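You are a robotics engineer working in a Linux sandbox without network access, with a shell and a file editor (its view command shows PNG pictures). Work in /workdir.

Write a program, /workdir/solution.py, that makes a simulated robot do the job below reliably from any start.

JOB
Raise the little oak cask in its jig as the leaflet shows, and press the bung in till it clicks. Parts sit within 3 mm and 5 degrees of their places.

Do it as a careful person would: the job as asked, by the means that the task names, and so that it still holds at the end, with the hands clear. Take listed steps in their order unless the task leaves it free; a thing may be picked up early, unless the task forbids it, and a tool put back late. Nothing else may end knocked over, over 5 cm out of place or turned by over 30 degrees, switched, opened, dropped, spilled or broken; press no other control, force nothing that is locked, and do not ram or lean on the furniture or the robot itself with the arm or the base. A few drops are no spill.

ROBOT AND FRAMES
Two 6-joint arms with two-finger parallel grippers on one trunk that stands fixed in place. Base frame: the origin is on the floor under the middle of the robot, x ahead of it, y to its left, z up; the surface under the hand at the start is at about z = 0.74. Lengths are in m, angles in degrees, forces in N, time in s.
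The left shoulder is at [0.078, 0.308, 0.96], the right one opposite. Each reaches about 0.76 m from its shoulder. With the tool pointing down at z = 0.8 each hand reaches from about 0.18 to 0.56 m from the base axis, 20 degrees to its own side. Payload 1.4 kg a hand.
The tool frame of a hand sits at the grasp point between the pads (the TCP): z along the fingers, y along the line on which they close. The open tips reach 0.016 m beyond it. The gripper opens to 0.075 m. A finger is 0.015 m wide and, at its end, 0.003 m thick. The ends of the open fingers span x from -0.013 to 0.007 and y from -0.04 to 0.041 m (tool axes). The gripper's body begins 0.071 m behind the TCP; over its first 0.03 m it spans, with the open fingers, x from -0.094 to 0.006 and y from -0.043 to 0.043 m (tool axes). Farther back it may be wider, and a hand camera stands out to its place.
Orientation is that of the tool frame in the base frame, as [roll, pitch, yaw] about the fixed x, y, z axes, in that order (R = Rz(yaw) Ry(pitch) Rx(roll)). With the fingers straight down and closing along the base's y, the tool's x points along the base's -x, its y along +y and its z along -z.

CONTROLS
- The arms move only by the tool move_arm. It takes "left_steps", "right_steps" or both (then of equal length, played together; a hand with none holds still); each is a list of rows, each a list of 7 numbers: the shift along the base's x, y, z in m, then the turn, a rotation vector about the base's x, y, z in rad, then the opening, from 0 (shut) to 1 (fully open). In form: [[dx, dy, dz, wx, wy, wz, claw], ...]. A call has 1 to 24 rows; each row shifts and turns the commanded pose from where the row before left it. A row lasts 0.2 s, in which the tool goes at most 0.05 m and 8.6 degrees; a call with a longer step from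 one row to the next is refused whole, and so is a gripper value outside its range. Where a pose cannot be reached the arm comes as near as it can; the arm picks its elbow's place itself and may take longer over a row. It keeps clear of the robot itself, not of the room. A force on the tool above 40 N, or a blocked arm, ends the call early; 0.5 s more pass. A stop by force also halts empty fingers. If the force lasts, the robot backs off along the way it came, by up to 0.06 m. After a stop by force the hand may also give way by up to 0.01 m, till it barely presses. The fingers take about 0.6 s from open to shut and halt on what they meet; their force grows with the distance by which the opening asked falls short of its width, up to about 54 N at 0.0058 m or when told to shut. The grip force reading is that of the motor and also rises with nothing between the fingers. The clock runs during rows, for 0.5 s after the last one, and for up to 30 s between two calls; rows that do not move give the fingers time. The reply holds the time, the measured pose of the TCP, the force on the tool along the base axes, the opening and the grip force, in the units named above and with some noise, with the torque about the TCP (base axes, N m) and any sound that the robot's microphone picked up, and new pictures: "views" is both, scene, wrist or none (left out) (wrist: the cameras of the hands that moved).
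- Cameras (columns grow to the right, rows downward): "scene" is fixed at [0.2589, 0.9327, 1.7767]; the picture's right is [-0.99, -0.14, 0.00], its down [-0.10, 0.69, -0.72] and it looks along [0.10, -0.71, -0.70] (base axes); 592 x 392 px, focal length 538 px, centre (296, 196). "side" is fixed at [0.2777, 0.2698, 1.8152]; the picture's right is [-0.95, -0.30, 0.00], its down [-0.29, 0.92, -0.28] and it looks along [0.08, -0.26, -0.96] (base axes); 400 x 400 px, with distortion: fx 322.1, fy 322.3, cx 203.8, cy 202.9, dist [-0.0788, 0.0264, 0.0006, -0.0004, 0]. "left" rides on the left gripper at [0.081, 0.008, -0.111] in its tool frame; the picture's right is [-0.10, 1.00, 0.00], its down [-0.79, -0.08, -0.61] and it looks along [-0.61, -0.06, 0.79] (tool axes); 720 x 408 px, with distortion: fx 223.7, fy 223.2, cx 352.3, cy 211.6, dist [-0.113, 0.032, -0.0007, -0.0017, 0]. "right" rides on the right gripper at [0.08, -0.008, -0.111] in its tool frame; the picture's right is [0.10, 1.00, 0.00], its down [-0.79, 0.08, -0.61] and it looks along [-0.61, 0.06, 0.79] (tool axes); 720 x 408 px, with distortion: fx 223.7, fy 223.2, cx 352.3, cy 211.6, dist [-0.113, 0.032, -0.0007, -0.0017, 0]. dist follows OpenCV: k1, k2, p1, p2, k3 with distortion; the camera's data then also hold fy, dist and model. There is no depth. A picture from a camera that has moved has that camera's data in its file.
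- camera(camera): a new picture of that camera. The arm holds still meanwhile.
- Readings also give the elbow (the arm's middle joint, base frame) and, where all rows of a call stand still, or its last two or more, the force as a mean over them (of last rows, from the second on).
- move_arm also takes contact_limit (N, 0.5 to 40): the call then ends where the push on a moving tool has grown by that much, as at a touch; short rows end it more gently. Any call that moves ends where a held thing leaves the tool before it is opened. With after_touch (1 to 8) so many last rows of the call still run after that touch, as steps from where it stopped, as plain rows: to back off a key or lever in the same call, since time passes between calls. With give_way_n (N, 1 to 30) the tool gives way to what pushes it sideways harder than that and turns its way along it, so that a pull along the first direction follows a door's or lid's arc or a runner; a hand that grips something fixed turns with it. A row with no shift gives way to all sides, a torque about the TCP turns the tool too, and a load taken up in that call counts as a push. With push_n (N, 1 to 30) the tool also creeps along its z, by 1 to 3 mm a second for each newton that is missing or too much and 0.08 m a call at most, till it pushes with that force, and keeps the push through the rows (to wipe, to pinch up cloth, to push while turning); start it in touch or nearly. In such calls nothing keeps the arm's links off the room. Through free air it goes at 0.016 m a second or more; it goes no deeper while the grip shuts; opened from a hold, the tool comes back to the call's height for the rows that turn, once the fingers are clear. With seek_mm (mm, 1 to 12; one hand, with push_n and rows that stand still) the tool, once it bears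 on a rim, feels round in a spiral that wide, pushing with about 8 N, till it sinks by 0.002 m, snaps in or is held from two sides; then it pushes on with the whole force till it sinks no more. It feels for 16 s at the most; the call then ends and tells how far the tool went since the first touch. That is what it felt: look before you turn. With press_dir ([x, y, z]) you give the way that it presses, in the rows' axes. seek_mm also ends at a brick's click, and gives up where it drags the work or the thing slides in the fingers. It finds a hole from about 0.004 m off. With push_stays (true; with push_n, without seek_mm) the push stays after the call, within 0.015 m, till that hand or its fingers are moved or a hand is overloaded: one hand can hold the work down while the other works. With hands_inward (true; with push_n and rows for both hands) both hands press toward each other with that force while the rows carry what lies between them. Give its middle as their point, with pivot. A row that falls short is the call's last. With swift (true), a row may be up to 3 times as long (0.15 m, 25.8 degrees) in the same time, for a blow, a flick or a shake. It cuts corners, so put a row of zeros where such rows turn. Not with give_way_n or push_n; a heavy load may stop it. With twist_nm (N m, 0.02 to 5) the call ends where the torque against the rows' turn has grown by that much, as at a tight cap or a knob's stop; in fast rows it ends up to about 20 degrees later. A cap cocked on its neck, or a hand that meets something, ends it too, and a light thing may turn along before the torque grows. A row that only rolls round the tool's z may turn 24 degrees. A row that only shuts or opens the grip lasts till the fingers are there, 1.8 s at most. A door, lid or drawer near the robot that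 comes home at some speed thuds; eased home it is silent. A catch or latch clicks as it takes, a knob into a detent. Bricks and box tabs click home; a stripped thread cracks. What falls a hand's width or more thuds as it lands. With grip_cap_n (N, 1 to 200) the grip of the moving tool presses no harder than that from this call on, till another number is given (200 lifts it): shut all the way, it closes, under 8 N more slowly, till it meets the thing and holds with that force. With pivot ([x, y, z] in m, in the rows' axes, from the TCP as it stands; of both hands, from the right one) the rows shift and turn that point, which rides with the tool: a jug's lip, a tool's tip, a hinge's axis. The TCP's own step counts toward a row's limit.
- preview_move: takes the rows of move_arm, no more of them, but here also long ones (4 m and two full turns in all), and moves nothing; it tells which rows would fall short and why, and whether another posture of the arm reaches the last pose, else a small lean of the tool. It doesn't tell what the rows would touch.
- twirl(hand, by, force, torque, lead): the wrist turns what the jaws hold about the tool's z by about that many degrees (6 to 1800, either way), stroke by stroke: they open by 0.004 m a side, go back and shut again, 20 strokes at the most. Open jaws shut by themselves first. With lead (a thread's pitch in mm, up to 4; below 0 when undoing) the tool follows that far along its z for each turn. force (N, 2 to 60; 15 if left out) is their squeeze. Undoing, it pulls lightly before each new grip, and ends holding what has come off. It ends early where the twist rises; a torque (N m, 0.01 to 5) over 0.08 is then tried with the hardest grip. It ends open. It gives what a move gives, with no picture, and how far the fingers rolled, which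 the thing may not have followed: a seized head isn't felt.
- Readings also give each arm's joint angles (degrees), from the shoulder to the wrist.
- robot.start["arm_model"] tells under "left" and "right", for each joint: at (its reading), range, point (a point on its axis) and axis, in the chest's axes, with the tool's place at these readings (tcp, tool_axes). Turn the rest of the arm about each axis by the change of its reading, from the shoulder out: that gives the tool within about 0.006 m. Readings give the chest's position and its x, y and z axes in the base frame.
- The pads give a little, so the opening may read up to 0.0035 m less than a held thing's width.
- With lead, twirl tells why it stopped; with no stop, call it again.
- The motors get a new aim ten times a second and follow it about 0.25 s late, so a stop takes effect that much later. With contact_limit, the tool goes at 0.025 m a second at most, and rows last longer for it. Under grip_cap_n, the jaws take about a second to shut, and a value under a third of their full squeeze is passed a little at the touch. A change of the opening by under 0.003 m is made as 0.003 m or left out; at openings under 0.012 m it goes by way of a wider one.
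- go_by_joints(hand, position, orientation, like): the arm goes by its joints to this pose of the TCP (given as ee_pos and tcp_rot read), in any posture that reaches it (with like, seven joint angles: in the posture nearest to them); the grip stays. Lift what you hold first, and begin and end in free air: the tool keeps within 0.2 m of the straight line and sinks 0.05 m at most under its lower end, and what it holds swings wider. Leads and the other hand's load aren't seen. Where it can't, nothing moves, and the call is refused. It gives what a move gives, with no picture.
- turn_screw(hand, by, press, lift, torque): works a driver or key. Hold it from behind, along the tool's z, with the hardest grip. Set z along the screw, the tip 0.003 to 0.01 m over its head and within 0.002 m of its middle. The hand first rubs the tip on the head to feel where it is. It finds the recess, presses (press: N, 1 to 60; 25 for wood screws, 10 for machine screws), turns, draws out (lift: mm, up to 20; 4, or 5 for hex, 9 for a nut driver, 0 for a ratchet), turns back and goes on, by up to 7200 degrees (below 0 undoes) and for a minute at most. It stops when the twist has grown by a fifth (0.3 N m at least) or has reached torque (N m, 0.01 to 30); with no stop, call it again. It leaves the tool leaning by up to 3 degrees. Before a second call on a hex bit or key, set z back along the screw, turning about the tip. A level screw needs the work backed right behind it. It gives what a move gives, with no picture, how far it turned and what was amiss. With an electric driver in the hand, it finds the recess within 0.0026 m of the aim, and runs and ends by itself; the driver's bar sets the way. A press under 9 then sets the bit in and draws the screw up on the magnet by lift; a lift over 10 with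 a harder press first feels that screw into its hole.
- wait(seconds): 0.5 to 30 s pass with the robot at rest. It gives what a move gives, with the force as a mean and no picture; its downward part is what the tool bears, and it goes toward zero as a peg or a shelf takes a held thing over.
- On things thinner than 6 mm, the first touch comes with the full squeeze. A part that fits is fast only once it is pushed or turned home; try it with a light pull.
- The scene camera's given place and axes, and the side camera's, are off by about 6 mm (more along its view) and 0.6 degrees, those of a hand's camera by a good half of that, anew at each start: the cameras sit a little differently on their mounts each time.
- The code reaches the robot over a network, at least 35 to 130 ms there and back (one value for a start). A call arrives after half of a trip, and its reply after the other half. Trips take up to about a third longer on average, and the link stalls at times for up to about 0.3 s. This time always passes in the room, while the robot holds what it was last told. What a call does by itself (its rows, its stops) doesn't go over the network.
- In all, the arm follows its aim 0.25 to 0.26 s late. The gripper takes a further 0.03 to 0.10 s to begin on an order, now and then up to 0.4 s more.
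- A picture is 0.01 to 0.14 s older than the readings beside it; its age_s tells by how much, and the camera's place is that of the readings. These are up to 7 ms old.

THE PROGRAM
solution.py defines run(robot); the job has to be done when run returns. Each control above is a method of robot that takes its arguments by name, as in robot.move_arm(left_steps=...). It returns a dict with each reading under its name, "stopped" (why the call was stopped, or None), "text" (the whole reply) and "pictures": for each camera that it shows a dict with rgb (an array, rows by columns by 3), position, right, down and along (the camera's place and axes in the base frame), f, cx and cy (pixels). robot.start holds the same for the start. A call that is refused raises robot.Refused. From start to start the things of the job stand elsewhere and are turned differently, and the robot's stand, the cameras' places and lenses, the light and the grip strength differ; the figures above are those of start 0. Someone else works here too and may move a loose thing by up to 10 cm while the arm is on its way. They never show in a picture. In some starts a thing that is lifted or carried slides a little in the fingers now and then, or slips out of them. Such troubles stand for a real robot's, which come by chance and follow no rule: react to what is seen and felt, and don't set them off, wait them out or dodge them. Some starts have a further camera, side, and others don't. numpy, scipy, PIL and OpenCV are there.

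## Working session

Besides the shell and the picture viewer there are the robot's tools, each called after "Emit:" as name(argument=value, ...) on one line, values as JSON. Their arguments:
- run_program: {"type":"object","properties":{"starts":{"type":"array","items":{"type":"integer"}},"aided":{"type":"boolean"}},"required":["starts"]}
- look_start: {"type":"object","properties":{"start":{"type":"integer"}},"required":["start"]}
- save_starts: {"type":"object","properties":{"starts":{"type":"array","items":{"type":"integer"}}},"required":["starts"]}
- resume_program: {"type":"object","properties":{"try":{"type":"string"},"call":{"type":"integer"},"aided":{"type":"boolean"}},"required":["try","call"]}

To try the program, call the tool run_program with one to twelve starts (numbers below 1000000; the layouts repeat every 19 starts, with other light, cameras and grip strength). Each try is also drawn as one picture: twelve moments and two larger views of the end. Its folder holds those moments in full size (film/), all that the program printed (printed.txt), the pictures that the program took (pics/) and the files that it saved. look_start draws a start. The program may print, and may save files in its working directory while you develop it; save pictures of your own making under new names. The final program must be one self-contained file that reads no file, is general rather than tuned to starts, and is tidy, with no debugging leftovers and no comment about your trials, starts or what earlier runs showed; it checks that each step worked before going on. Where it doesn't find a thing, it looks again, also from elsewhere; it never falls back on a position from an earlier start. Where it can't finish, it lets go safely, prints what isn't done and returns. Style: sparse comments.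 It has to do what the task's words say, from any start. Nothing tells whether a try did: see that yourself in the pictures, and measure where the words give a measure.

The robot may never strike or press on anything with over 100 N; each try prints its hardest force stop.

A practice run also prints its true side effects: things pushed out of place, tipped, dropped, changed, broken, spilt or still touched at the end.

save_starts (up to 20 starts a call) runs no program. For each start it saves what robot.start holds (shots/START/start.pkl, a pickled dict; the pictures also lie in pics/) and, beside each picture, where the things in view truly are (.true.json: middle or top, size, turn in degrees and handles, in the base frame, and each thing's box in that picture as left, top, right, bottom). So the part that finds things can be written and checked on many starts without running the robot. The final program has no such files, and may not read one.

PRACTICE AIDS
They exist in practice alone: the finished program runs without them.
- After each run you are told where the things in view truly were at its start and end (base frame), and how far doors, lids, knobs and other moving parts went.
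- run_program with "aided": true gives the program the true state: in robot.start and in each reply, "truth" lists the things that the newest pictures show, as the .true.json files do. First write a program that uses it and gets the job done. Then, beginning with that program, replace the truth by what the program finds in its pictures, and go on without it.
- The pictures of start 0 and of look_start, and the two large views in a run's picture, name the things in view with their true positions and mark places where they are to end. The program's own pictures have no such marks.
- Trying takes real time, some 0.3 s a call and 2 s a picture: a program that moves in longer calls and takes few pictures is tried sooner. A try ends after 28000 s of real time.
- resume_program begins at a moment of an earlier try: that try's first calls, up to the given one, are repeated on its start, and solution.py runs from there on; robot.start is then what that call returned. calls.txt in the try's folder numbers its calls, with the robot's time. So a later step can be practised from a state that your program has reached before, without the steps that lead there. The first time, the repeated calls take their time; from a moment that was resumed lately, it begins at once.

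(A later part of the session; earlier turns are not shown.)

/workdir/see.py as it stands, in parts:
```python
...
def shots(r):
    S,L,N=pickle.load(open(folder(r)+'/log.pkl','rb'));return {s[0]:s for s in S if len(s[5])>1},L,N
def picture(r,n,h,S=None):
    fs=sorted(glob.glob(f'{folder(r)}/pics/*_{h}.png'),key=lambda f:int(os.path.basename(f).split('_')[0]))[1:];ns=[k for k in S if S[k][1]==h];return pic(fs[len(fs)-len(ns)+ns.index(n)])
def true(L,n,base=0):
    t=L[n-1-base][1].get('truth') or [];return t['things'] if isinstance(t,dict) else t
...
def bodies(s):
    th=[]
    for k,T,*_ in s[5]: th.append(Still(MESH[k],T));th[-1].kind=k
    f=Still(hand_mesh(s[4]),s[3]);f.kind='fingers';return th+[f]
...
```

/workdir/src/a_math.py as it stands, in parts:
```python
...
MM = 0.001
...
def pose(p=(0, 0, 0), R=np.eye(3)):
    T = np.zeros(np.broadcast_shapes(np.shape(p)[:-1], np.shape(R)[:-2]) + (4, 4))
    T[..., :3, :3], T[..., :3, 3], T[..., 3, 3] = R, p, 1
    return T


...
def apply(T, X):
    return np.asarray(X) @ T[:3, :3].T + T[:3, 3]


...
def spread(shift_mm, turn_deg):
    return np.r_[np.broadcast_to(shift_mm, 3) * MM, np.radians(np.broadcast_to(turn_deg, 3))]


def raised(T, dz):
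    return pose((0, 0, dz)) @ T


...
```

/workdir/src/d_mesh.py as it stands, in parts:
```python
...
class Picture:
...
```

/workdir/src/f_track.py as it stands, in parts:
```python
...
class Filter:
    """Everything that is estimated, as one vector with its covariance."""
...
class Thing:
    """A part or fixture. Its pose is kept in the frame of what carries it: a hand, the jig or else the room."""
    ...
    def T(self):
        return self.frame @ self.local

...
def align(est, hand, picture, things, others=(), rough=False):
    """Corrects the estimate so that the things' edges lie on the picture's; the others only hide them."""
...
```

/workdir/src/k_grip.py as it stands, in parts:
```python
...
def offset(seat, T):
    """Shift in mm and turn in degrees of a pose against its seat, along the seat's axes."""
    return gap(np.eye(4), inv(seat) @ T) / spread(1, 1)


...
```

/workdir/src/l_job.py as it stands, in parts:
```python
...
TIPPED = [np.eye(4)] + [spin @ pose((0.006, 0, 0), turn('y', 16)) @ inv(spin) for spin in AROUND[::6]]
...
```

```bash
cd /workdir; cat src/h_room.py src/i_bench.py src/j_move.py; cat exp/askew.py exp/weak.py
```

```text
class Solid:
    """A convex piece of the hand or of what it holds, in the tool's frame."""

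    def __init__(self, points):
        hull = ConvexHull(points)
        self.corners = hull.points[hull.vertices]
        self.planes = np.unique(hull.equations.round(5), axis=0).astype('f4')
        self.middle = self.corners.mean(0)
        self.size = norm(self.corners - self.middle, axis=1).max()

    def distance(self, tools, points, far, floor):
        """How far it is from the floor and from the points at each pose of the tool; below zero it cuts them."""
        out = np.minimum((tools[:, 2, :3] @ self.corners.T).min(1) + tools[:, 2, 3] - floor, far)
        middle = tools[:, :3, :3] @ self.middle + tools[:, :3, 3]
        i, j = np.nonzero(cdist(middle, points) < self.size + far)
        local = np.einsum('nab,na->nb', tools[i, :3, :3], points[j] - tools[i, :3, 3])
        np.minimum.at(out, i, (local @ self.planes[:, :3].T + self.planes[:, 3]).max(1))
        return out


def finger_solids(width, first=0):
    outline = finger_outline(width)
    return [Solid(outline[a:b].reshape(-1, 3) * (1, side, 1)) for a, b in [(0, 3), (2, 4), (3, 5)][first:]
            for side in (1, -1)]


BODY = [Solid(box(*np.array(spans) * MM)) for spans in [
    ((-94, 13), (-57, 57), (-105, -57)), ((-82, -6), (-40, 40), (-215, -105)), ((-10, 88), (-14, 14), (-127, -111))]]


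def crust(things):
    """Points on the things, about 5 mm apart, for the hand to keep clear of."""
    points = np.vstack([apply(t.T, t.mesh.dots) for t in things] + [np.zeros((1, 3))])
    return points[points[:, 2] > TABLE_Z + 0.006]


def clearance(solids, tools, points, far=0.03, floor=TABLE_Z):
    tools = np.reshape(tools, (-1, 4, 4))
    return np.min([s.distance(tools, points, far, floor) for s in solids], 0)


def skeleton(chain, q):
    """Points along the forearm, the hand and its camera."""
    T, joints, _ = chain.frames(q)
    ends = [joints[..., 2, :], joints[..., 3, :]] + [T[..., :3, :3] @ p + T[..., :3, 3] for p in np.array(
        [(-0.044, 0, -0.19), (-0.044, 0, -0.08), (0, 0, -0.02), (0.05, 0, -0.118)])]
    return np.stack([a + (b - a) * t for a, b in zip(ends, ends[1:]) for t in (0.25, 0.5, 0.75, 1)], -2)


def between(a, b, step):
    n = int(np.ceil(np.abs(b - a).max() / step)) + 1
    return a + (b - a) * np.linspace(0, 1, n + 1)[1:, None]
KIT = {'jig': 1, 'rack': 2, 'head': 1, 'bottom': 1, 'small hoop': 2, 'large hoop': 2, 'bung': 1, 'stave': 9}
LOOSE = ('head', 'bottom', 'small hoop', 'large hoop', 'bung', *FALLEN)
YAWS = {'jig': range(-40, 50, 20), 'rack': (-3, 0, 3), 'stave on its back': range(0, 180, 6),
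        'stave on its face': range(0, 180, 6), 'bung on its side': range(0, 360, 15)}


def rib_turn(picture, camera, T):
    """The turn that lines the bottom up with the way its rib and grain run in the picture."""
    span = np.arange(-27, 28) * MM
    X = box(span, span, [0.026]).reshape(len(span), len(span), 3)
    gx, gy = np.gradient(sample(picture.tone, picture.lens.pixels(apply(inv(camera) @ T, X)))[..., 0])
    return np.angle(((gx + 1j * gy) ** 2)[norm(X[..., :2], axis=2) < 0.027].sum(), deg=True) / 2


def in_sight(picture, camera, thing):
    """Whether the thing lies in the picture and shows a fair part of its outline."""
    inside = picture.lens.inside(picture.lens.pixels(apply(inv(camera) @ thing.T, thing.mesh.dots)), 2)
    alone = Scene(picture.lens, camera, [(thing.mesh, thing.T)]).outline(0)
    return inside.mean() > 0.8 and thing.shown > max(0.4 * len(alone['X']), 10)


def gone(picture, camera, thing):
    """Whether a thing is not there though the camera looks well down on its place."""
    sight = (camera - thing.T)[:3, 3]
    return thing.seen < 0.3 and sight[2] > 0.7 * norm(sight) and in_sight(picture, camera, thing)


class Failed(Exception):
    """The job cannot go on."""


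class Awkward(Failed):
    """No grip suits both the place where a part lies and the one where it is to go."""


class Setback(Exception):
    """A step has not worked out, but may be tried again."""


class Bench:
    """Both hands and all things on the table, as far as they are known."""

    def __init__(self, robot):
        self.est, self.things, self.lost = Filter(), [], None
        self.left, self.right = Hand(robot, 'left', self.est), Hand(robot, 'right', self.est)
        self.left.mate, self.right.mate = self.right, self.left

    def all(self, kind):
        return [thing for thing in self.things if thing.kind == kind]

    def hiding(self, hand, things=()):
        return [Fingers(hand), Fingers(hand.mate)] + [t for t in self.things if t not in things]

    def look(self, hand, rough=False):
        """Takes a picture and brings everything in it up to date."""
        picture = hand.photo()
        self.update(hand, picture, self.things, rough)
        return picture

    def watch(self, hand, *things):
        """Looks, allowing that these things, and what the hand holds, may have moved."""
        things = [t for t in (hand.held,) + things if t]
        for thing in things:
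            thing.stir()
        picture = self.look(hand)
        for thing in things:
            if thing.seen < 0.65 and thing.shown > 15:
                self.regain(hand, picture, thing, spread([3, 0.7, 3], [2, 4, 2]) if thing.held else spread(2, 3))
        return picture

    def regain(self, hand, picture, thing, sigma, guess=None):
        """Takes it that a thing is off its pose, or off a guess, by about sigma, if that suits the picture better."""
        x, P, before = self.est.x.copy(), self.est.P.copy(), copy(thing)
        if guess is None:
            thing.shake(sigma)
        else:
            thing.put(guess, sigma, thing.carrier)
        self.update(hand, picture, [thing], rough=True)
        if thing.seen < max(before.seen + 0.1, 0.45) or thing.shown < 0.6 * before.shown:
            self.est.x, self.est.P = x, P
            vars(thing).update(vars(before))
        else:
            note('regained', thing.kind, before.seen, thing.seen, (self.est.x - x)[thing.at] / spread(1, 1))

    def update(self, hand, picture, things, rough=False):
        align(self.est, hand, picture, things, self.hiding(hand, things), rough)

    def vacant(self, kind, mesh, T):
        """Whether a thing could lie there, given the others on the table; a fallen one may lie across a loose one."""
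        own = ConvexHull(apply(T, mesh.dots)[:, :2])
        for other in self.things:
            if not (other.held or kind in FALLEN and other.kind in LOOSE):
                inside = (apply(other.T, other.mesh.dots)[:, :2] @ own.equations[:, :2].T + own.equations[:, 2]).max(1)
                if inside.min() < -0.012 or norm((other.T - T)[:2, 3]) < 0.04:
                    return False
        return True

    def candidates(self, picture, camera, kind, y):
        """The three likeliest poses of a thing of that kind on a stretch of the table, each after its merit."""
        mesh, height = STOCKED if kind == 'rack' else MESH[kind], TABLE_Z + JIG_HEIGHT * (kind == 'jig')
        tiles = box(np.arange(-1.5, 1 if 'stave' in kind else 2), (-1, 0, 1), [0]) * 0.11 + (0.47, y, height)
        found = sorted((hunt(picture, camera, mesh, pose(tile, turn('z', yaw)), 0.055)
                        for tile in tiles for yaw in YAWS.get(kind, [0])), key=lambda f: -f[0])
        for T in [T for merit, T in found if merit > 0.33 and self.vacant(kind, mesh, T)][:3]:
            yaws = range(-8, 9, 2) if kind in YAWS else [rib_turn(picture, camera, T) if kind == 'bottom' else 0]
            yield max((hunt(picture, camera, mesh, T @ pose(R=turn('z', yaw)), 0.004, 0.001, 200) for yaw in yaws),
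                      key=lambda f: f[0])

    def find(self, hand, picture, forms, y):
        """Looks for a thing in any of these forms on the stretch of the table about y."""
        found = [(merit, kind, T) for kind in forms for merit, T in self.candidates(picture, hand.camera(), kind, y)]
        note('candidates', ['%.2f %s %d %d %d' % (m, k[-4:], *T[:2, 3] * 1000, bearing(T)) for m, k, T in found] if self.lost else '')
        for _, kind, T in sorted(found, key=lambda f: -f[0]):
            options = [('long rack', PITCH / 2), ('long rack', -PITCH / 2), ('short rack', 0)]
            for name, shift in options if kind == 'rack' else [(kind, 0)]:
                saved = self.est.x.copy(), self.est.P.copy()
                new = self.suppose(name, T @ pose((0, shift, 0)))
                self.update(hand, picture, new + self.things)
                in_view = all(in_sight(picture, hand.camera(), t) for t in new)
                if in_view and min(t.seen for t in new) > (0.45 if kind == 'rack' else 0.6):
                    self.things += new
                    return True
                self.est.x, self.est.P = saved
                if not in_view:
                    break
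        return False

    def suppose(self, kind, T):
        askew = 3 * (kind in FALLEN)
        things = [Thing(self.est, kind, T, spread([40, 40, askew], [askew, askew, 5]))]
        for slot in SLOTS.get(kind, []):
            things.append(Thing(self.est, 'stave', T @ slot, np.zeros(6)))
            things[-1].put(T @ slot, spread([1, 1, 0.2], [0.3, 0.6, 2]), follows=things[0].motion())
        return things

    def missing(self, kinds=KIT):
        return [kind for kind in kinds if sum(kind in t.kind for t in self.things) < KIT[kind]]

    def scan(self, hand, picture, y):
        """Adds the parts of the kit that a picture shows."""
        align(self.est, hand, picture, [Fingers(hand)], rough=True)
        if self.things:
            self.update(hand, picture, self.things, rough=True)
            self.things = [t for t in self.things
                           if t.kind not in LOOSE or t.carrier or not gone(picture, hand.camera(), t)]
        for kind in self.missing():
            forms = [kind] * (kind != 'stave') + [form for form in FALLEN if FALLEN[form][0] == kind == self.lost]
            while kind in self.missing() and self.find(hand, picture, forms, y):
                pass
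            if not self.things:
                return
ROOM = 0.018


def grasp(top, yaw, lean, depth):
    """Tool pose with the pads centred on the point top and reaching that far below it."""
    outline = finger_outline(0)
    corners = np.r_[outline[2::-1, 0], outline[:3, 1]] @ downward(0, lean).T
    edge = np.vstack([np.linspace(a, b, 30) for a, b in zip(corners, corners[1:])])
    level = edge[:, 2].min() + depth
    touching = edge[edge[:, 2] <= level, 0]
    return pose(top, turn('z', yaw)) @ pose((-(touching.min() + touching.max()) / 2, 0, -level), downward(0, lean))


class Mover(Bench):
    """Plans and makes the moves through free air."""

    def obstacles(self, but=None):
        return crust([t for t in self.things if t is not but and not t.held])

    def strain(self, hand, tools, width, points, tight=0.005):
        """How awkward each tool pose is: near the end of the arm's reach or near things. Infinite if it cannot be."""
        shape, tools = tools.shape[:-2], tools.reshape(-1, 4, 4)
        q = hand.solve(tools)
        slack = np.nan_to_num([(hand.chain.margin(q) - 2) / 10, (q[:, 2] - 26) / 28, (78 - abs(q[:, 4] - 90)) / 25,
                               q[:, 0] * 0 + 1, q[:, 0] * 0 + 1], nan=-1)
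        ok = slack.min(0) > 0
        if ok.any():
            slack[3, ok] = clearance(finger_solids(width), tools[ok], points, tight) / tight
            slack[4, ok] = (clearance(hand.body, tools[ok], points, 0.02) - 0.004) / 0.014
        cost = (np.maximum(1 - slack, 0) ** 2).sum(0) + 0.05 * ((q[:, 4] - 90) ** 2 + 0.3 * q[:, 5] ** 2) / 50 ** 2
        return np.where(slack.min(0) > 0, cost, np.inf).reshape(shape)

    def route(self, hand, goal):
        """Postures to pass through so that the hand and its load keep clear of everything."""
        solids = hand.body + finger_solids(max(hand.width, hand.opening))
        if hand.held:
            solids.append(Solid(apply(hand.held.local, hand.held.mesh.dots)))
        points, other = self.obstacles(), hand.mate
        bones, ends, rng = skeleton(other.chain, other.q), np.array([hand.q, goal]), np.random.default_rng(0)

        def room(path):
            apart = cdist(skeleton(hand.chain, path).reshape(-1, 3), bones).reshape(len(path), -1).min(1)
            return np.minimum(clearance(solids, hand.tool(path), points, ROOM + 0.002, TABLE_Z + 0.022), apart - 0.11)

        def free(a, b, wanted):
            path = between(a, b, 1.5)
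            need = (at_ends - 0.002 + 0.0007 * np.abs(path[:, None] - ends).max(2)).min(1)
            return (room(path) > np.minimum(need, wanted)).all()

        def exits(q, wanted):
            moves = rng.uniform(-1, 1, (300, 6)) * [0.09, 0.08, 0.08, 0.25, 0.25, 0.25] + [-0.06, 0, 0.07, 0, 0, 0]
            tools = nudge(hand.tool(q), moves * rng.uniform(0.15, 1.5, (300, 1)))
            near = hand.solve(tools)
            near = np.r_[[q], near[(hand.chain.margin(near) > 3) & (near[:, 2] > 26) & (tools[:, 0, 3] > 0.24)][:90]]
            return near[room(near) > wanted][:30]

        at_ends = room(ends)
        for wanted in ROOM, 0.7 * ROOM, 0.45 * ROOM:
            if free(*ends, wanted):
                return ends
            nodes = np.vstack([ends] + [exits(q, wanted) for q in ends])
            length, tried = cdist(*[nodes * [2, 2, 1.5, 1, 1, 0.5]] * 2) + 8, np.eye(len(nodes), dtype=bool)
            for _ in range(400):
                way, before = [1], dijkstra(length, indices=0, return_predecessors=True)[1]
                while way[0] > 0:
                    way.insert(0, before[way[0]])
                if way[0] < 0:
                    break
                for a, b in zip(way, way[1:]):
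                    if not (tried[a, b] or free(nodes[a], nodes[b], wanted)):
                        length[a, b] = length[b, a] = np.inf
                        break
                    tried[a, b] = True
                else:
                    return nodes[way]
        raise Halted('no clear way')

    def travel(self, hand, T, **options):
        goal = hand.solve(T)
        if hand.chain.margin(goal) < 1:
            raise Halted('a pose was out of reach')
        way, path = self.route(hand, goal), []
        for a, b in zip(way, way[1:]):
            if np.abs(b - a).max() > 0:
                length = norm(np.diff(hand.tool(between(a, b, 3))[:, :3, 3], axis=0), axis=1).sum()
                path += list(a + (b - a) * eased(int(max(length / 0.028, np.abs(b - a).max() / 5.5)) + 3)[:, None])
        if path:
            hand.follow(path, **options)

    def park(self, hand):
        shoulder = hand.chain.point[0]
        T = pose(shoulder + (0.25, 0.4 * shoulder[1], 0.1), downward(60 * shoulder[1], 12))
        if norm(gap(hand.tool(), T)[:3]) > 0.05:
            self.travel(hand, T, rest=0)

    def view(self, hand, at, distance, elevation, turn_by=0):
        """Goes to where the hand's camera has a clear sight of a point, from about that direction."""
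        heading = turn_by + 90 * (at[1] - hand.chain.point[0, 1])
        options = box(range(-90, 91, 10), range(35, 86, 5), (12, 20, 28), np.array([0.85, 1, 1.15]) * distance)
        eyes = [pose(at - d * downward(h, 90 - e)[:, 2], downward(h, 90 - e - up)) for h, e, up, d in options]
        tools = np.array(eyes) @ pose(-hand.mount[:3, 3])
        wanted = (((options - (heading, elevation, 20, distance)) / (60, 25, 25, 0.4 * distance)) ** 2).sum(1)
        cost = wanted + self.strain(hand, tools, OPEN, self.obstacles(), 0.025)
        self.travel(hand, tools[cost.argmin()])

    def inspect(self, hand, x, y, distance, turn_by, elevation):
        self.view(hand, np.array([x, y, TABLE_Z]), distance, elevation, turn_by)
        self.scan(hand, hand.photo(), y)

    def survey(self, kinds, thorough=False):
        """Looks the table over till these kinds are all found, from other sides where the first looks do not do."""
        for hand in self.left, self.right:
            self.park(hand)
        for turn_by, elevation, x in (0, 62, 0.45), (20, 72, 0.5), (-20, 60, 0.4), (0, 80, 0.58):
            for hand, places in (self.right, (-0.06, -0.26, -0.44)), (self.left, (0.02, 0.18, 0.33)):
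                for y in places:
                    if thorough or self.missing(kinds):
                        self.inspect(hand, x, y, 0.42, turn_by, elevation)
                self.park(hand)
            thorough = False
        if self.missing(kinds):
            raise Failed('could not find: ' + ', '.join(self.missing(kinds)))

    def seek(self, hand, thing, near):
        """Finds a thing again that may no longer be where it was, looking first near that point."""
        if thing.kind == 'stave':
            self.view(hand, thing.T[:3, 3] + (0, 0, 0.06), 0.3, 50)
            self.watch(hand, thing)
            if thing.seen > 0.6:
                return
        self.things.remove(thing)
        self.lost = FALLEN.get(thing.kind, [thing.kind])[0]
        close = 0.2 if self.lost == 'bung' else 0.36
        for distance, turn_by, elevation in (close, 0, 68), (0.36, 25, 60), (0.36, -25, 75):
            if self.missing([self.lost]):
                self.inspect(hand, *near[:2], distance, turn_by, elevation)
        if self.missing([self.lost]):
            self.survey([self.lost])
# practice only: parts are let go beside their seats, once each, to try the recovery
_lower=Cooper.lower;ASKEW={};ARNG=[None]
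def lower(self,hand,goal,stairs,things=()):
    if ARNG[0] is None: ARNG[0]=np.random.default_rng(int(abs(self.left.robot.start['left_ee_pos'][0])*1e4)+SEED)
    n=len(self.fitted);rng=ARNG[0]
    if n in WHICH and n not in ASKEW and hand.held.kind!='stave':
        ASKEW[n]=1;lo,hi,up=WHICH[n];T=hand.held.T.copy();a=rng.uniform(0,360);d=rng.uniform(lo,hi)
        base=self.jig.T[:3,3]+(0,0,up*MM)+polar(d*MM,a);G=pose(base,turn('z',bearing(T)+(rng.choice([-6,6]) if n==1 else 0)))
        _lower(self,hand,lambda u:raised(G,u*MM),[(10,[2,2,3],1),(0,[1,1,1.5],1)],things);note('inject',hand.held.kind,d,a)
        hand.fingers(hand.hold.opening);hand.lost=True;raise Halted('injected drop')
    _lower(self,hand,goal,stairs,things)
Cooper.lower=lower;SEED=0
WHICH={0:(7,14,52),1:(0,1,2),2:(4,9,50),12:(9,15,145),13:(4,9,145),14:(3,7,145)}
# practice only: the first hard presses are made to fail, and the bung is left leaning ahead
_press=Cooper.press;WEAK=[0]
def press(self,hand,posture,forces):
    weak=False
    if len(forces)>4:
        WEAK[0]+=1;mode=int(abs(hand.robot.start['left_ee_pos'][0])*1e4)%3
        weak=WEAK[0]<=FAILS and mode==2;note('erect',np.array([mode,WEAK[0]]),0.,0.)
        if weak: forces=(6,8,10)
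    _press(self,hand,posture,forces)
    if weak and mode==2 or weak and AHEAD:
        b=hand.held;yaw=pose(R=turn('z',bearing(inv(self.seat('bung'))@b.T)))
        self.watch(hand);hand.through(pose(b.T[:3,3]+(0,0,.001))@pose(R=(self.seat('bung')@yaw)[:3,:3]@turn('x',-4))@inv(b.local))
Cooper.press=press;FAILS=1;AHEAD=1
```

```bash
cd /workdir; cat src/k_grip.py src/e_kit.py; cat exp/devrun.py exp/bung.py
```

```text
class Ways:
    """Ways out of a seat: for each, a few poses of the thing from seated to free, and its drawback."""

    def __init__(self, poses, drawback=0):
        self.poses, self.drawback = np.array(poses), np.zeros(len(poses)) + drawback


def spins(*yaws):
    return [pose(R=turn('z', yaw)) for yaw in yaws]


def level_ways(poses, *heights):
    return Ways([[raised(T, h * MM) for h in heights] for T in poses])


def within(T, shift_mm, turn_deg):
    """Weights that make a miss of the given size along the axes of T count as one."""
    return both(T[:3, :3].T) / spread(shift_mm, turn_deg)[:, None]


def offset(seat, T):
    """Shift in mm and turn in degrees of a pose against its seat, along the seat's axes."""
    return gap(np.eye(4), inv(seat) @ T) / spread(1, 1)


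def slant(seat, T):
    return np.degrees(np.arccos(min(seat[:3, 2] @ T[:3, 2], 1)))


def footing(thing):
    """The pose that a thing has in the fingers; they level a fallen one, and draw a racked stave upright."""
    T = thing.T
    level = pose((*T[:2, 3], TABLE_Z), turn('z', bearing(T)))
    if thing.kind in FALLEN:
        return level
    lean = offset(level, T)[4]
    return T @ pose(R=turn('y', -lean)) if thing.kind == 'stave' and 2 < abs(lean) < 15 else T


class Hold:
    """How a kind of thing is held: the possible tool poses on it, the opening to come with, and the squeeze.

    The fingers may be leeway mm off in height, and go up to reserve mm deeper once they have lost such a thing.
    """

    def __init__(self, grips, drawback, opening, width, force, leeway=2, reserve=0):
        self.grips, self.drawback, self.leeway, self.reserve = np.array(grips), np.array(drawback), leeway, reserve
        self.opening, self.width, self.force = opening * MM, width * MM, force


class Handler(Mover):
    """Takes things up, sets them down and presses on them."""

    def effort(self, hand, seat, ways, grips, opening, points):
        """For each grip, the strain of the best of the ways, and which way that is."""
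        cost = self.strain(hand, (seat @ ways.poses)[:, :, None] @ grips, opening, points).max(1)
        cost += ways.drawback[:, None]
        return cost.min(0), cost.argmin(0)

    def settle(self, hand, goal, tolerance, things, rounds=3):
        """Looks and trims till the held thing, or else the tool, is at goal()."""
        for turns in range(rounds + 1):
            self.watch(hand, *things)
            if turns == rounds or not hand.trim(goal(), tolerance, hand.held.local if hand.held else np.eye(4)):
                return

    def convey(self, hand, T):
        """Moves the held thing straight to a pose."""
        hand.through(T @ inv(hand.held.local))
        if norm(gap(hand.held.T, T)[:3]) > 0.013:
            raise Setback('something is in the way')

    def lower(self, hand, goal, stairs, things=()):
        """Brings the held thing down to goal(stair) stair by stair, setting it right on each."""
        thing = hand.held
        for stair, tolerance, rounds in stairs:
            if norm(gap(thing.T, goal(stair))[:3]) > 0.014:
                self.convey(hand, goal(stair))
            self.settle(hand, lambda: goal(stair), within(goal(stair), tolerance, [1.3, 1.3, 2]), things, rounds)
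            note('stair', stair, offset(goal(stair), thing.T), thing.seen)
            self.make_sure(hand)

    def shut(self, hand, thing, hold, force):
        hand.relax()
        hand.held, hand.hold, hand.lost = thing, hold, False
        hand.fingers(0, grip_cap_n=force)
        hand.fingers(0)

    def take(self, hand, thing, way, grip, hold):
        """Grips a thing and lifts it along a way."""
        grip = raised(grip, -min(1.5 * hand.fumbles, hold.reserve) * MM)
        hand.opening = min(hold.opening + 2 * norm(((footing(thing) - thing.T) @ grip)[:3, 3]), OPEN)
        self.travel(hand, footing(thing) @ way[2] @ grip)
        self.watch(hand, thing)
        if thing.hidden:
            self.view(hand, thing.T[:3, 3], 0.2, 85)
            self.watch(hand, thing)
            self.travel(hand, footing(thing) @ way[2] @ grip)
        there = thing.seen > 0.4
        for T, tolerance, rounds in (way[1], [4, 4, 6], 1), (way[0], [1.8, 1.8, hold.leeway], 3):
            if not there:
                hand.through(footing(thing) @ way[2] @ grip)
                self.seek(hand, thing, thing.T[:3, 3])
                raise Setback('it has been moved')
            hand.through(footing(thing) @ T @ grip)
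            self.settle(hand, lambda: footing(thing) @ T @ grip, within(thing.T, tolerance, 2.5), [thing], rounds)
            there = thing.seen > 0.4 or thing.hidden
        home = thing.home = footing(thing)
        miss = offset(hand.T, home @ way[0] @ grip) * [1, 0, 1, 0, 1, 0]
        if norm(miss[:3]) > 2 + hold.leeway:
            hand.through(home @ way[2] @ grip)
            raise Setback('the fingers do not get to their place')
        self.shut(hand, thing, hold, hold.force)
        note('grip', thing.kind, miss, hand.width)
        thing.put(hand.T @ twist(miss * spread(1, 1)) @ inv(grip), np.zeros(6), hand)
        thing.shake(spread([1.5, 0.7, 1], [1.5, 1.5, 2]))
        if not self.grips(hand):
            raise Setback('the fingers have missed it')
        lifted = home @ way[1] @ inv(thing.local)
        for _ in range(3):
            hand.through(lifted)
            self.check(hand)
            firm = offset(thing.T, hand.T)[2] - grip[2, 3] / MM < 1.5 + hold.leeway
            if firm and offset(home @ way[1], thing.T)[2] > -12:
                hand.through(home @ way[2] @ inv(thing.local))
                return
            note('jam', firm, offset(home, thing.T))
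            if not firm:
                break
            # It is cocked: bring its top back over its foot.
            lifted = pose(-thing.T[:3, 2] * (1, 1, 0) * grip[2, 3]) @ lifted
        hand.through(home @ way[0] @ inv(thing.local))
        self.release(hand, spread(2, 2))
        hand.through(home @ way[2] @ grip)
        raise Setback('it is jammed, or barely in the fingers')

    def check(self, hand):
        thing = hand.held
        thing.shake(spread(0.5, 1))
        self.watch(hand)
        note('held', thing.kind, thing.seen, thing.shown, hand.width, gap(np.eye(4), inv(thing.local)) / spread(1, 1))
        self.make_sure(hand)

    def grips(self, hand):
        return not hand.lost and abs(hand.width - hand.hold.width) < 0.0035

    def holds(self, hand):
        return self.grips(hand) and (hand.held.seen > 0.35 or hand.held.hidden)

    def make_sure(self, hand):
        if not self.holds(hand):
            raise Setback('it is not in the fingers as it should be')

    def release(self, hand, sigma):
        thing = hand.held
        for _ in range(3):
            with suppress(Halted):
                hand.relax()
                hand.fingers(hand.hold.opening)
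                break
        hand.held = None
        thing.put(thing.T, sigma, follows=thing.motion())

    def touch(self, spot, yaws, things):
        """Sets the shut fingertips just above a spot, given by spot(), and returns the hand."""
        tips = np.array([grasp(np.zeros(3), yaw, lean, 0) for yaw, lean in box(yaws, range(15, 66, 5))])
        ways, hands = level_ways(spins(0), 5, 30), [h for h in (self.left, self.right) if not h.held]
        cost = np.array([self.effort(h, pose(spot()), ways, tips, 0, self.obstacles())[0] for h in hands])
        if cost.min() == np.inf:
            raise Failed('a part that has to be pressed is out of reach')
        hand, tip = hands[cost.min(1).argmin()], tips[cost.min(0).argmin()]
        note('touch', hand.name, cost.min(), np.degrees(np.arccos(-tip[2, 2])))
        self.park(hand.mate)
        hand.fingers(0, grip_cap_n=54)
        self.travel(hand, raised(pose(spot()), 0.025) @ tip)
        self.watch(hand, *things)
        hand.through(raised(pose(spot()), 0.006) @ tip)
        self.settle(hand, lambda: raised(pose(spot()), 0.003) @ tip, within(np.eye(4), [1, 1, 2.5], 4), things, 2)
        return hand
JIG_HEIGHT, STAVE_HEIGHT, RING, PITCH, RACK_FLOOR = np.array([16, 140, 47, 56, 8]) * MM


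def round_thing(profile, stuff, n=48):
    return lathe(np.array(profile) * MM, stuff, n)


def prism(outline, ys, stuff):
    return loft([[(x * MM, y * MM, z * MM) for x, z in outline] for y in ys], stuff)


def jig_mesh():
    post = [(73, 0), (73, 46), (64, 46), (60.4, 40), (60.4, 36), (58, 36), (58, 12), (55.4, 6), (55.4, 0)]
    posts = [moved(prism(post, (-6, 6), GREEN), pose(R=turn('z', a))) for a in range(45, 360, 90)]
    plate = [(0.1, -4), (15.5, -4), (16.4, 0), (78, 0), (78, -15.8), (0.1, -15.8)]
    return Mesh(round_thing(plate, GREEN, 64), *posts)


def rack_piece(count):
    half = count * 28 + 3.4
    channel = [(-18.8, 0), (18.8, 0), (18.8, 49.3), (8.4, 49.3), (8.4, 8), (-8.4, 8), (-8.4, 49.3), (-18.8, 49.3)]
    return prism(channel, np.linspace(-half, half, 2 * count), GREEN)


def rack_slots(count):
    return [pose((0.0013, (k - (count - 1) / 2) * PITCH, RACK_FLOOR), turn('z', 180)) for k in range(count)]


def stave_piece():
    """The origin is the middle of the foot; x points out of the cask."""
    half = [(0, 51, 2), (8, 51, 0), (15.8, 51, 0), (15.85, 53.4, 0), (33, 55.8, 0), (50, 56.2, 0), (50.05, 58.4, 0)]
    levels = half + [(70, 59.7, 0)] + [(140 - z, outer, inset) for z, outer, inset in half[::-1]]
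    rings = []
    for z, outer, inset in levels:
        arcs = [(r, a * (19.9 - np.degrees(inset / r))) for r, way in ((outer, 1), (42.7, -1))
                for a in way * np.linspace(-1, 1, 5)]
        rings.append([polar(r * MM, a) + (-RING, 0, z * MM) for r, a in arcs])
    return loft(rings, [OAK] * 5 + [CHAR] * 4 + [OAK])


def hoop_mesh(radius, height, stuff):
    return Mesh(round_thing([(radius - 1.7, 0), (radius, 0), (radius, height), (radius - 1.7, height)], stuff))


def finger_outline(width):
    # Rows: height, back edge, front edge, inner face, outer face.
    levels = np.array([(16, -3.8, 7, 0.1, 2.7), (4, -13.8, 7.2, 0, 4.5), (-15, -30, 7.6, 0.8, 8.3),
                       (-35, -47.4, 8, 1.7, 16.4), (-57, -86, 8.4, 2.6, 24.9)]) * MM
    return np.array([[(a, i, z), (b, i, z), (b, o, z), (a, o, z)] for z, a, b, i, o in levels]) + (0, width / 2, 0)


def hand_mesh(width):
    finger = finger_outline(width) - (0.0014, 0, 0.0023)
    y = 0.032 + max(width / 2, 0.025)
    body = [[(-0.094, -y, z), (0.013, -y, z), (0.013, y, z), (-0.094, y, z)] for z in (-0.13, -0.052)]
    return Mesh(loft(finger, FINGER), loft(finger * (1, -1, 1), FINGER), loft(body, HIDDEN))


MESH = {
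    'jig': jig_mesh(),
    'stave': Mesh(stave_piece(), creases=False),
    'long rack': Mesh(rack_piece(5)),
    'short rack': Mesh(rack_piece(4)),
    'small hoop': hoop_mesh(54, 16, BLACK),
    'large hoop': hoop_mesh(59, 14, STEEL),
    'bottom': Mesh(round_thing([(0.1, 0), (14, 0), (14, 8.5), (42, 8.5), (42, 18), (39.3, 20.7), (0.1, 20.7)], OAK),
                   prism([(-7.8, 20.7), (7.8, 20.7), (7.8, 34), (-7.8, 34)], (-31.6, 31.6), OAK)),
    'head': Mesh(round_thing([(11.6, 0), (39.3, 0), (42, 2.7), (42, 8), (52.5, 8), (52.5, 13.6), (51.2, 15.1),
                              (19.7, 15.1), (19.7, 29), (11.6, 29)], OAK)),
    'bung': Mesh(round_thing([(0.1, 0), (8.55, 0), (10.3, 4.7), (10.3, 14.1), (13.6, 14.1), (13.6, 26), (11.3, 28),
                              (0.1, 28)], RED, 24), creases=False),
}
# How a part may lie when it has fallen over: its kind, and its pose on the table with its top towards y.
FALLEN = {'stave on its back': ('stave', pose((0, -0.07, 0.0127), turn('yz', (90, 90)))),
          'stave on its face': ('stave', pose((0, -0.07, 0.0069), turn('zyz', (180, 90, 90)))),
          'bung on its side': ('bung', pose((0, -0.02, 0.0136), turn('yz', (90, 90))))}
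MESH.update({form: Mesh((apply(T, MESH[kind].V), MESH[kind].F, MESH[kind].stuff), creases=False)
             for form, (kind, T) in FALLEN.items()})
SLOTS = {'long rack': rack_slots(5), 'short rack': rack_slots(4)}
STOCKED = Mesh(rack_piece(4), *[moved(stave_piece(), T) for T in rack_slots(4)])
import pickle,time,sys,types,traceback,os
np.set_printoptions(precision=1,suppress=True,linewidth=250)
LOG=[];NOTE=[];SHOTS=[];BASE=[0]
RESUME=None;UNTIL=99
def note(*a):
    NOTE.append((BASE[0]+len(LOG),)+a);open('notes.txt','a').write(' '.join([str(BASE[0]+len(LOG))]+['%.4g'%v if isinstance(v,float) else str(v) for v in a])+'\n')
def logged(robot):
    def wrap_(f):
        def g(**k):
            r=f(**k);LOG.append((k,{a:b for a,b in r.items() if a not in('pictures','text') }));return r
        return g
    robot.move_arm=wrap_(robot.move_arm)
_update=Bench.update
def update(self,hand,picture,things,rough=False):
    _update(self,hand,picture,things,rough)
    SHOTS.append((BASE[0]+len(LOG),hand.name,hand.camera(),hand.tool(),hand.width,[(t.kind,t.T,t.seen,t.shown,t.held) for t in self.things+[t for t in things if t not in self.things]]))
Bench.update=update
_tap=Arm.tap;TAPS=[]
def tap(self,change):
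    q,m=self.q,self.motor;_tap(self,change);TAPS.append((BASE[0]+len(LOG),self.name,q,change,self.q-q,self.motor-m))
Arm.tap=tap
_regain=Bench.regain
def regain(self,hand,picture,thing,sigma,guess=None):
    _regain(self,hand,picture,thing,sigma,guess)
    SHOTS.append((BASE[0]+len(LOG),hand.name,hand.camera(),hand.tool(),hand.width,[(t.kind,t.T,t.seen,t.shown,t.held) for t in self.things]))
Bench.regain=regain
class Un(pickle.Unpickler):
    def find_class(s,m,n): return globals()[n] if n in globals() and m.split('.')[0] not in('numpy','builtins','scipy') else super().find_class(m,n)
    def persistent_load(s,k): return s.robot if k=='robot' else s.robot.start if k=='reply' else MESH[k]
def save(job,robot,name):
    if not hasattr(sys.modules.get(__name__),'Cooper'): sys.modules[__name__]=types.SimpleNamespace(**globals())
    class P(pickle.Pickler):
        def persistent_id(s,o):
            if o is robot: return 'robot'
            if o is job.left.reply or o is job.right.reply: return 'reply'
            if isinstance(o,Mesh): return next((k for k,m in MESH.items() if m is o),None)
    P(open(name,'wb')).dump((BASE[0]+len(LOG),job))
def run(robot):
    logged(robot);first=0
    if RESUME:
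        u=Un(open(f'/workdir/runs/{RESUME[0]}/state{RESUME[1]}.pkl','rb'));u.robot=robot;BASE[0],job=u.load();first=RESUME[1]
    else: job=Cooper(robot)
    try:
        for k,(f,a) in enumerate([(job.attempt,s) for s in STEPS]):
            if first<=k<UNTIL:
                save(job,robot,f'state{k}.pkl');note('STEP',k,a[1:2],round(time.process_time()));f(*a)
            elif k==UNTIL: save(job,robot,f'state{k}.pkl');note('STEP',k)
    except Exception as e:
        save(job,robot,'state99.pkl');note('FAIL',repr(e),[(f.name,f.lineno) for f in traceback.extract_tb(e.__traceback__)][1:]);print(k,repr(e))
    finally:
        if UNTIL==99: job.withdraw()
        pickle.dump((SHOTS,LOG,NOTE),open('log.pkl','wb'));pickle.dump(TAPS,open('taps.pkl','wb'))
# practice only: head in the jig, bung in the head
SEATS['head']=0;STAIRS['head']=[(48,[2,2,5],1),(17,[1,1,3],2)]
STEPS=[STEPS[0],(Cooper.lay,'head'),(Cooper.stop,'bung')]
```

```bash
cd /workdir; ls runs/037_start35 runs/037_start35/film; tail -45 runs/037_start35/notes.txt | cut -c1-220; ls runs/037_start35/pics | tail -30
```

```text
runs/037_start35:
calls.txt
film
film.png
log.pkl
notes.txt
pics
printed.txt
solution.py
state0.pkl
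state1.pkl
state2.pkl
state3.pkl
state99.pkl
taps.pkl

runs/037_start35/film:
00_0s.png
01_31s.png
02_58s.png
03_79s.png
04_105s.png
05_135s.png
06_168s.png
07_208s.png
08_262s.png
09_309s.png
10_385s.png
11_455s.png
111 stair 3 [ 0.3 -0.9 -0.5  0.2 -0.2  1.3] 0.9709
115 let go bottom 0.9442 225 [ 0.6  0.5 -0.   0.   0.   1.3]
115 STEP 3 ('waist hoop',) 35
115 plan 0.01954 left large hoop [395.4 306.1] lean 30 [  -0.   -0. -100.]
121 candidates ['0.88 hoop 381 239 0']
121 setback it has been moved
121 plan 0.01956 left large hoop [381.  238.7] lean 30 [  -0.   -0. -110.]
130 grip large hoop [ 1.2  0.   0.3 -0.   0.2  0. ] 0.0006
132 held large hoop 0.9592 389 0.0006 [  58.3   -2.6   22.5 -109.3  112.3   31.4]
133 way [0.] [  -0.   -0. -160.] [  -0.   -0. -160.] [  -0.   -0. -160.] [61.8 59.9 57.5]
136 held large hoop 0.9423 379 0.0006 [  58.4   -2.4   22.7 -109.1  112.    32. ]
141 stair 10 [ 0.1  0.6  0.3 -1.1 -0.6  0.3] 0.9453
150 stair 0 [-0.6  0.1  1.6 -0.  -0.2  1.1] 0.9365
150 inject large hoop 6.813 191.8
151 setback injected drop
153 dropped large hoop [531.2 -50.3 807.6] [380.3 238.8 740.2]
156 examined waist hoop 0.1593 357 [-0.   0.2  0. ] 0.003003
158 candidates ['0.24 hoop 416 3 0']
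160 candidates ['0.28 hoop 651 -112 0']
162 candidates ['0.24 hoop 417 4 0']
165 candidates []
167 candidates []
169 candidates ['0.34 hoop 613 -368 0', '0.35 hoop 634 -414 0']
171 candidates []
173 candidates []
175 candidates []
178 candidates []
180 candidates ['0.30 hoop 595 -401 0']
182 candidates ['0.35 hoop 635 -366 0']
185 candidates []
187 candidates []
189 candidates []
192 candidates []
194 candidates []
196 candidates []
198 candidates []
200 candidates []
202 candidates []
205 candidates []
207 candidates ['0.30 hoop 590 -391 0']
209 candidates []
212 candidates []
214 candidates []
216 candidates []
217 FAIL Failed('could not find: large hoop') [('attempt', 1992), ('recover', 1980), ('seek', 1266), ('survey', 1250)]
222_left.json
222_left.png
224_left.json
224_left.png
226_left.json
226_left.png
230_right.json
230_right.png
232_right.json
232_right.png
234_right.json
234_right.png
236_left.json
236_left.png
239_left.json
239_left.png
241_left.json
241_left.png
244_right.json
244_right.png
246_right.json
246_right.png
249_right.json
249_right.png
252_left.json
252_left.png
254_left.json
254_left.png
256_left.json
256_left.png
```

```bash
cd /workdir; cat see.py; cat t48.py; sed -n 283,302p src/l_job.py
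```

```text
# see.py run calls [focus kind[:dz] | -] [f] [cols] [nodraw]
from zv import *
class Un(pickle.Unpickler):
    robot=None
    def find_class(s,m,n): return globals()[n] if n in globals() and m.split('.')[0] not in('numpy','builtins','scipy') else super().find_class(m,n)
    def persistent_load(s,k): return None if k in('robot','reply') else MESH[k]
def folder(r): return glob.glob(f'runs/{r}*')[0]
def state(r,k): return Un(open(f'{folder(r)}/state{k}.pkl','rb')).load()[1]
def shots(r):
    S,L,N=pickle.load(open(folder(r)+'/log.pkl','rb'));return {s[0]:s for s in S if len(s[5])>1},L,N
def picture(r,n,h,S=None):
    fs=sorted(glob.glob(f'{folder(r)}/pics/*_{h}.png'),key=lambda f:int(os.path.basename(f).split('_')[0]))[1:];ns=[k for k in S if S[k][1]==h];return pic(fs[len(fs)-len(ns)+ns.index(n)])
def true(L,n,base=0):
    t=L[n-1-base][1].get('truth') or [];return t['things'] if isinstance(t,dict) else t
MID={'stave':(.004,0,.07),'bung':(0,0,.014),'head':(0,0,.0145),'bottom':(0,0,.017),'small hoop':(0,0,.008),'large hoop':(0,0,.007)}
def error(L,s,t):
    c=apply(t[1],MID[t[0]]);m=[x for x in true(L,s[0]) if t[0] in x['name']]
    if not m: return np.full(3,np.nan),None
    x=min(m,key=lambda x:norm(c-x['centre']));return (c-x['centre'])*1000,x
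def bodies(s):
    th=[]
    for k,T,*_ in s[5]: th.append(Still(MESH[k],T));th[-1].kind=k
    f=Still(hand_mesh(s[4]),s[3]);f.kind='fingers';return th+[f]
def rounded(v):
    v=np.array(v,float)[...,:6];return np.concatenate([v[...,:3].round(4),np.radians(np.degrees(v[...,3:]).round(2))],-1)
if __name__=='__main__':
    a=sys.argv+[None]*5;r=a[1];S,L,N=shots(r);ims=[];cols=int(a[5] or 3)
    for n in eval('['+a[2]+']'):
        n=max(k for k in S if k<=n);s=S[n];p=picture(r,n,s[1],S);th=bodies(s)
        if a[3] in(None,'-'):
            sc=Scene(Lens(p),s[2],[(t.mesh,t.T) for t in th])
            for i,t in enumerate(th): t.points=sc.outline(i)
            im=overlay(p,th[:-1],1.0)
        else:
            k,_,d=a[3].partition(':');T=s[3] if k=='tool' else next(t[1] for t in s[5] if t[4]) if k=='held' else min((t[1] for t in s[5] if t[0].startswith(k)),key=lambda T:norm((T-s[3])[:3,3]))
            d=eval(d or '0');im=zoomed(p,s[2],th,apply(T,np.array(d if np.ndim(d) else (0,0,d))*MM),float(a[4] or 700),draw=not a[6])
        cv2.putText(im,str(n),(4,16),0,.6,(0,255,0),2);ims.append(im)
    grid(ims,cols)
from see import *
import time
np.set_printoptions(precision=1,suppress=True,linewidth=220)
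class Cam:
    def __init__(s,est,T): s.est,s.C=est,T
    def camera(s): return s.C
    def camera_motion(s): return np.zeros((6,len(s.est.x)))
r,n='036_start101',668
S,L,N=shots(r);s=S[n];p=picture(r,n,s[1],S);pc=Picture(p);th=bodies(s)
jig=next(t for t in th if t.kind=='jig');top=max((t for t in th if t.kind=='small hoop'),key=lambda t:t.T[2,3]);others=[t for t in th if t is not top]
seat=jig.T@pose((0,0,.124));print([x for x in true(L,n) if 'small' in x['name']],seat[:3,3])
ims=[]
for tilt,shift,up in(16,6,4),(22,8,0):
  for spin in spins(*range(0,360,45)):
    est=Filter();cam=Cam(est,s[2]);t0=time.time()
    t=Thing(est,'small hoop',seat@spin@pose((shift*MM,0,up*MM),turn('y',tilt))@inv(spin),spread([2.5,2.5,4],[6,6,0]))
    align(est,cam,pc,[t],others,rough=True);a=t.seen
    t.shake(spread(2,3));align(est,cam,pc,[t],others,rough=True)
    print(tilt,'%4d'%bearing(spin),'%.2f %.2f'%(a,t.seen),t.shown,offset(seat,t.T),apply(t.T,(0,0,.008))*1000,'%.1fs'%(time.time()-t0))
    if t.seen>.6 and len(ims)<2: ims.append(zoomed(p,s[2],[Still(t.mesh,t.T)]+others,seat[:3,3],620))
grid(ims,2)
        prospects = {} if self.left.held or self.right.held else self.prospects(azimuth)
        hand = self.fetch(self.spare('stave'), STAVE, seat(), ways, prospects.get)
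        thing = hand.held
        way = self.bring(hand, seat, ways)
        for T in way[:1:-1] if len(beside) == 2 else []:
            self.lower(hand, lambda _: groove() @ T, [(0, [2, 1.2, 4], 2)], near)
        self.convey(hand, groove() @ way[1])
        sidestep = away * np.clip(0.8 + 0.5 * away * self.skew(), 0.4, 2.5)
        for stair in (21, [0.7, 1, 2.5], 3), (13, [1, 1.3, 2.5], 1), (6, [1.2, 1, 3], 1):
            self.lower(hand, lambda up: groove() @ in_ring(0, sidestep * (up > 10), up - 5) @ way[0], [stair], near)
            if any(self.slumps(a) for a in beside):
                raise Setback('a neighbour has been pushed in')
        note('floor', offset(seat(), groove())[:2], *[offset(self.jig.T, t.T)[:3] for t in floor], sidestep)
        miss = offset(seat(), thing.T)
        if miss[2] > 13 or norm(miss[:2]) > 5:
            raise Setback('the stave does not go into the groove')
        self.let_go(hand, azimuth, groove(), STAVE_PLAY, 0.022, near)

    def slumps(self, azimuth):
        return self.ring[azimuth].seen > 0.5 and offset(self.seat(azimuth), self.ring[azimuth].T)[4] < -4
```

```bash
cd /workdir; export OMP_NUM_THREADS=1; python3 see.py 037_start35 150,156,158,160 jig:30 500 2 1; python3 - <<'E'
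from see import *
S,L,N=shots('037_start35')
for n in 150,156,160,217:
    print(n,[(x['name'],x['centre'],x.get('size')) for x in true(L,n) if 'large' in x['name']])
E
```

```text
150 [('large hoop', [0.415, -0.249, 0.747], [0.118, 0.118, 0.014]), ('large hoop', [0.536, -0.052, 0.814], [0.118, 0.118, 0.014])]
156 [('large hoop', [0.415, -0.249, 0.747], [0.118, 0.118, 0.014]), ('large hoop', [0.535, -0.053, 0.792], [0.118, 0.118, 0.014])]
160 [('large hoop', [0.415, -0.249, 0.747], [0.118, 0.118, 0.014]), ('large hoop', [0.535, -0.053, 0.792], [0.118, 0.118, 0.014])]
217 [('large hoop', [0.415, -0.249, 0.747], [0.118, 0.118, 0.014]), ('large hoop', [0.535, -0.053, 0.792], [0.118, 0.118, 0.014])]
```

View /workdir/v/a.png

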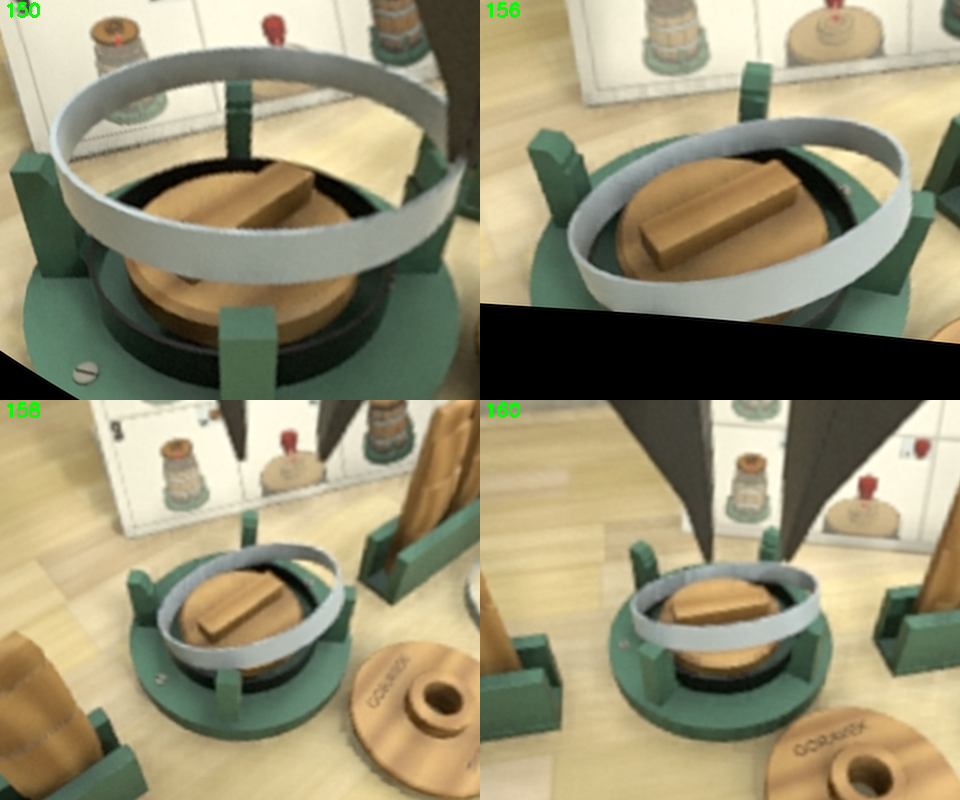

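```bash
cd /workdir; export OMP_NUM_THREADS=1; cat > t49.py <<'E'
from see import *
import time
np.set_printoptions(precision=1,suppress=True,linewidth=220)
class Cam:
    def __init__(s,est,T): s.est,s.C=est,T
    def camera(s): return s.C
    def camera_motion(s): return np.zeros((6,len(s.est.x)))
r,n='037_start35',156
S,L,N=shots(r);s=S[n];p=picture(r,n,s[1],S);pc=Picture(p);th=bodies(s)
jig=next(t for t in th if t.kind=='jig');top=max((t for t in th if t.kind=='large hoop'),key=lambda t:t.T[2,3]);others=[t for t in th if t is not top]
seat=jig.T@pose((0,0,.036));print([x['centre'] for x in true(L,n) if 'large' in x['name']],seat[:3,3])
for up in 5,0,-5:
  for k,tp in enumerate(TIPPED):
    est=Filter();cam=Cam(est,s[2]);t0=time.time()
    t=Thing(est,'large hoop',seat@raised(tp,up*MM),spread([2,2,3.5],[5,5,0]))
    align(est,cam,pc,[t],others,rough=True);a=t.seen
    print(up,k,'%.2f'%(a),t.shown,offset(seat,t.T),apply(t.T,(0,0,.007))*1000,'%.1fs'%(time.time()-t0))
E
python3 t49.py
```

```text
[[0.415, -0.249, 0.747], [0.535, -0.053, 0.792]] [ 0.5 -0.   0.8]
5 0 0.33 367 [-0.9  2.8  8.1 -5.7  8.3  0. ] [537.4 -45.8 807. ] 0.2s
5 1 0.31 207 [ 4.4 -1.9 -6.1  3.6 31.2  0.5] [545.4 -51.6 791.9] 0.1s
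5 2 0.32 350 [ 3.8  4.3  4.2 -3.5  5.8  0.5] [541.9 -44.6 803.1] 0.1s
5 3 0.18 389 [-5.4  2.9 13.   1.3 -5.5 -0.8] [531.3 -46.7 812. ] 0.2s
5 4 0.27 382 [-7.   2.6 10.1  1.4 -1.1 -0.2] [530.2 -47.  809.1] 0.2s
5 5 0.18 358 [-0.6 -7.7  8.1 10.9 -7.2  0.1] [535.9 -58.4 806.9] 0.2s
5 6 0.32 231 [  0.3  -7.7 -10.6  -0.7  26.9  -3.3] [540.9 -57.1 787.6] 0.1s
0 0 0.39 328 [-6.3 -1.4 -6.2 -2.3 20.8  0. ] [533.5 -50.6 792.3] 0.2s
0 1 0.34 211 [ 2.9 -2.2 -6.3  3.3 29.9  0.5] [543.8 -51.9 791.8] 0.1s
0 2 0.32 339 [ 5.2  4.4  2.8 -3.3  5.3  0.4] [543.2 -44.6 801.7] 0.1s
0 3 0.17 293 [ -2.    6.9   3.3 -12.3 -11.2  -0.5] [534. -41. 802.] 0.1s
0 4 0.18 351 [-5.2 -0.6  4.4 -1.8 -0.4  0.3] [532.2 -49.8 803.4] 0.1s
0 5 0.20 331 [-0.8 -7.1  0.5 14.1 -2.2 -0.7] [536.4 -58.1 799.3] 0.2s
0 6 0.23 222 [ -0.5  -0.8 -16.6  14.   18.2  -1.2] [539.1 -51.9 781.8] 0.2s
-5 0 0.36 324 [-4.9 -1.3 -6.8 -2.2 19.9  0. ] [534.8 -50.4 791.8] 0.2s
-5 1 0.54 231 [  2.6  -2.4 -18.4  -1.2  19.8  -0.2] [542.3 -51.5 780.1] 0.2s
-5 2 0.21 306 [ 0.1  3.8 -0.8 -1.7 -2.9 -0.5] [537.1 -45.3 798.2] 0.1s
-5 3 0.17 290 [ -1.3   6.8   1.9 -12.2 -12.   -0.6] [534.6 -41.1 800.6] 0.1s
-5 4 0.26 250 [ -7.   -1.7  -7.5  -2.7 -15.8   0.4] [528.5 -50.8 791.2] 0.1s
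-5 5 0.15 314 [-0.6 -8.2 -5.7 14.4  2.4 -1.3] [537.1 -59.3 793.1] 0.2s
-5 6 0.57 230 [  1.1  -2.7 -17.5  -2.1  20.8  -2.7] [541.  -51.8 781. ] 0.2s
```

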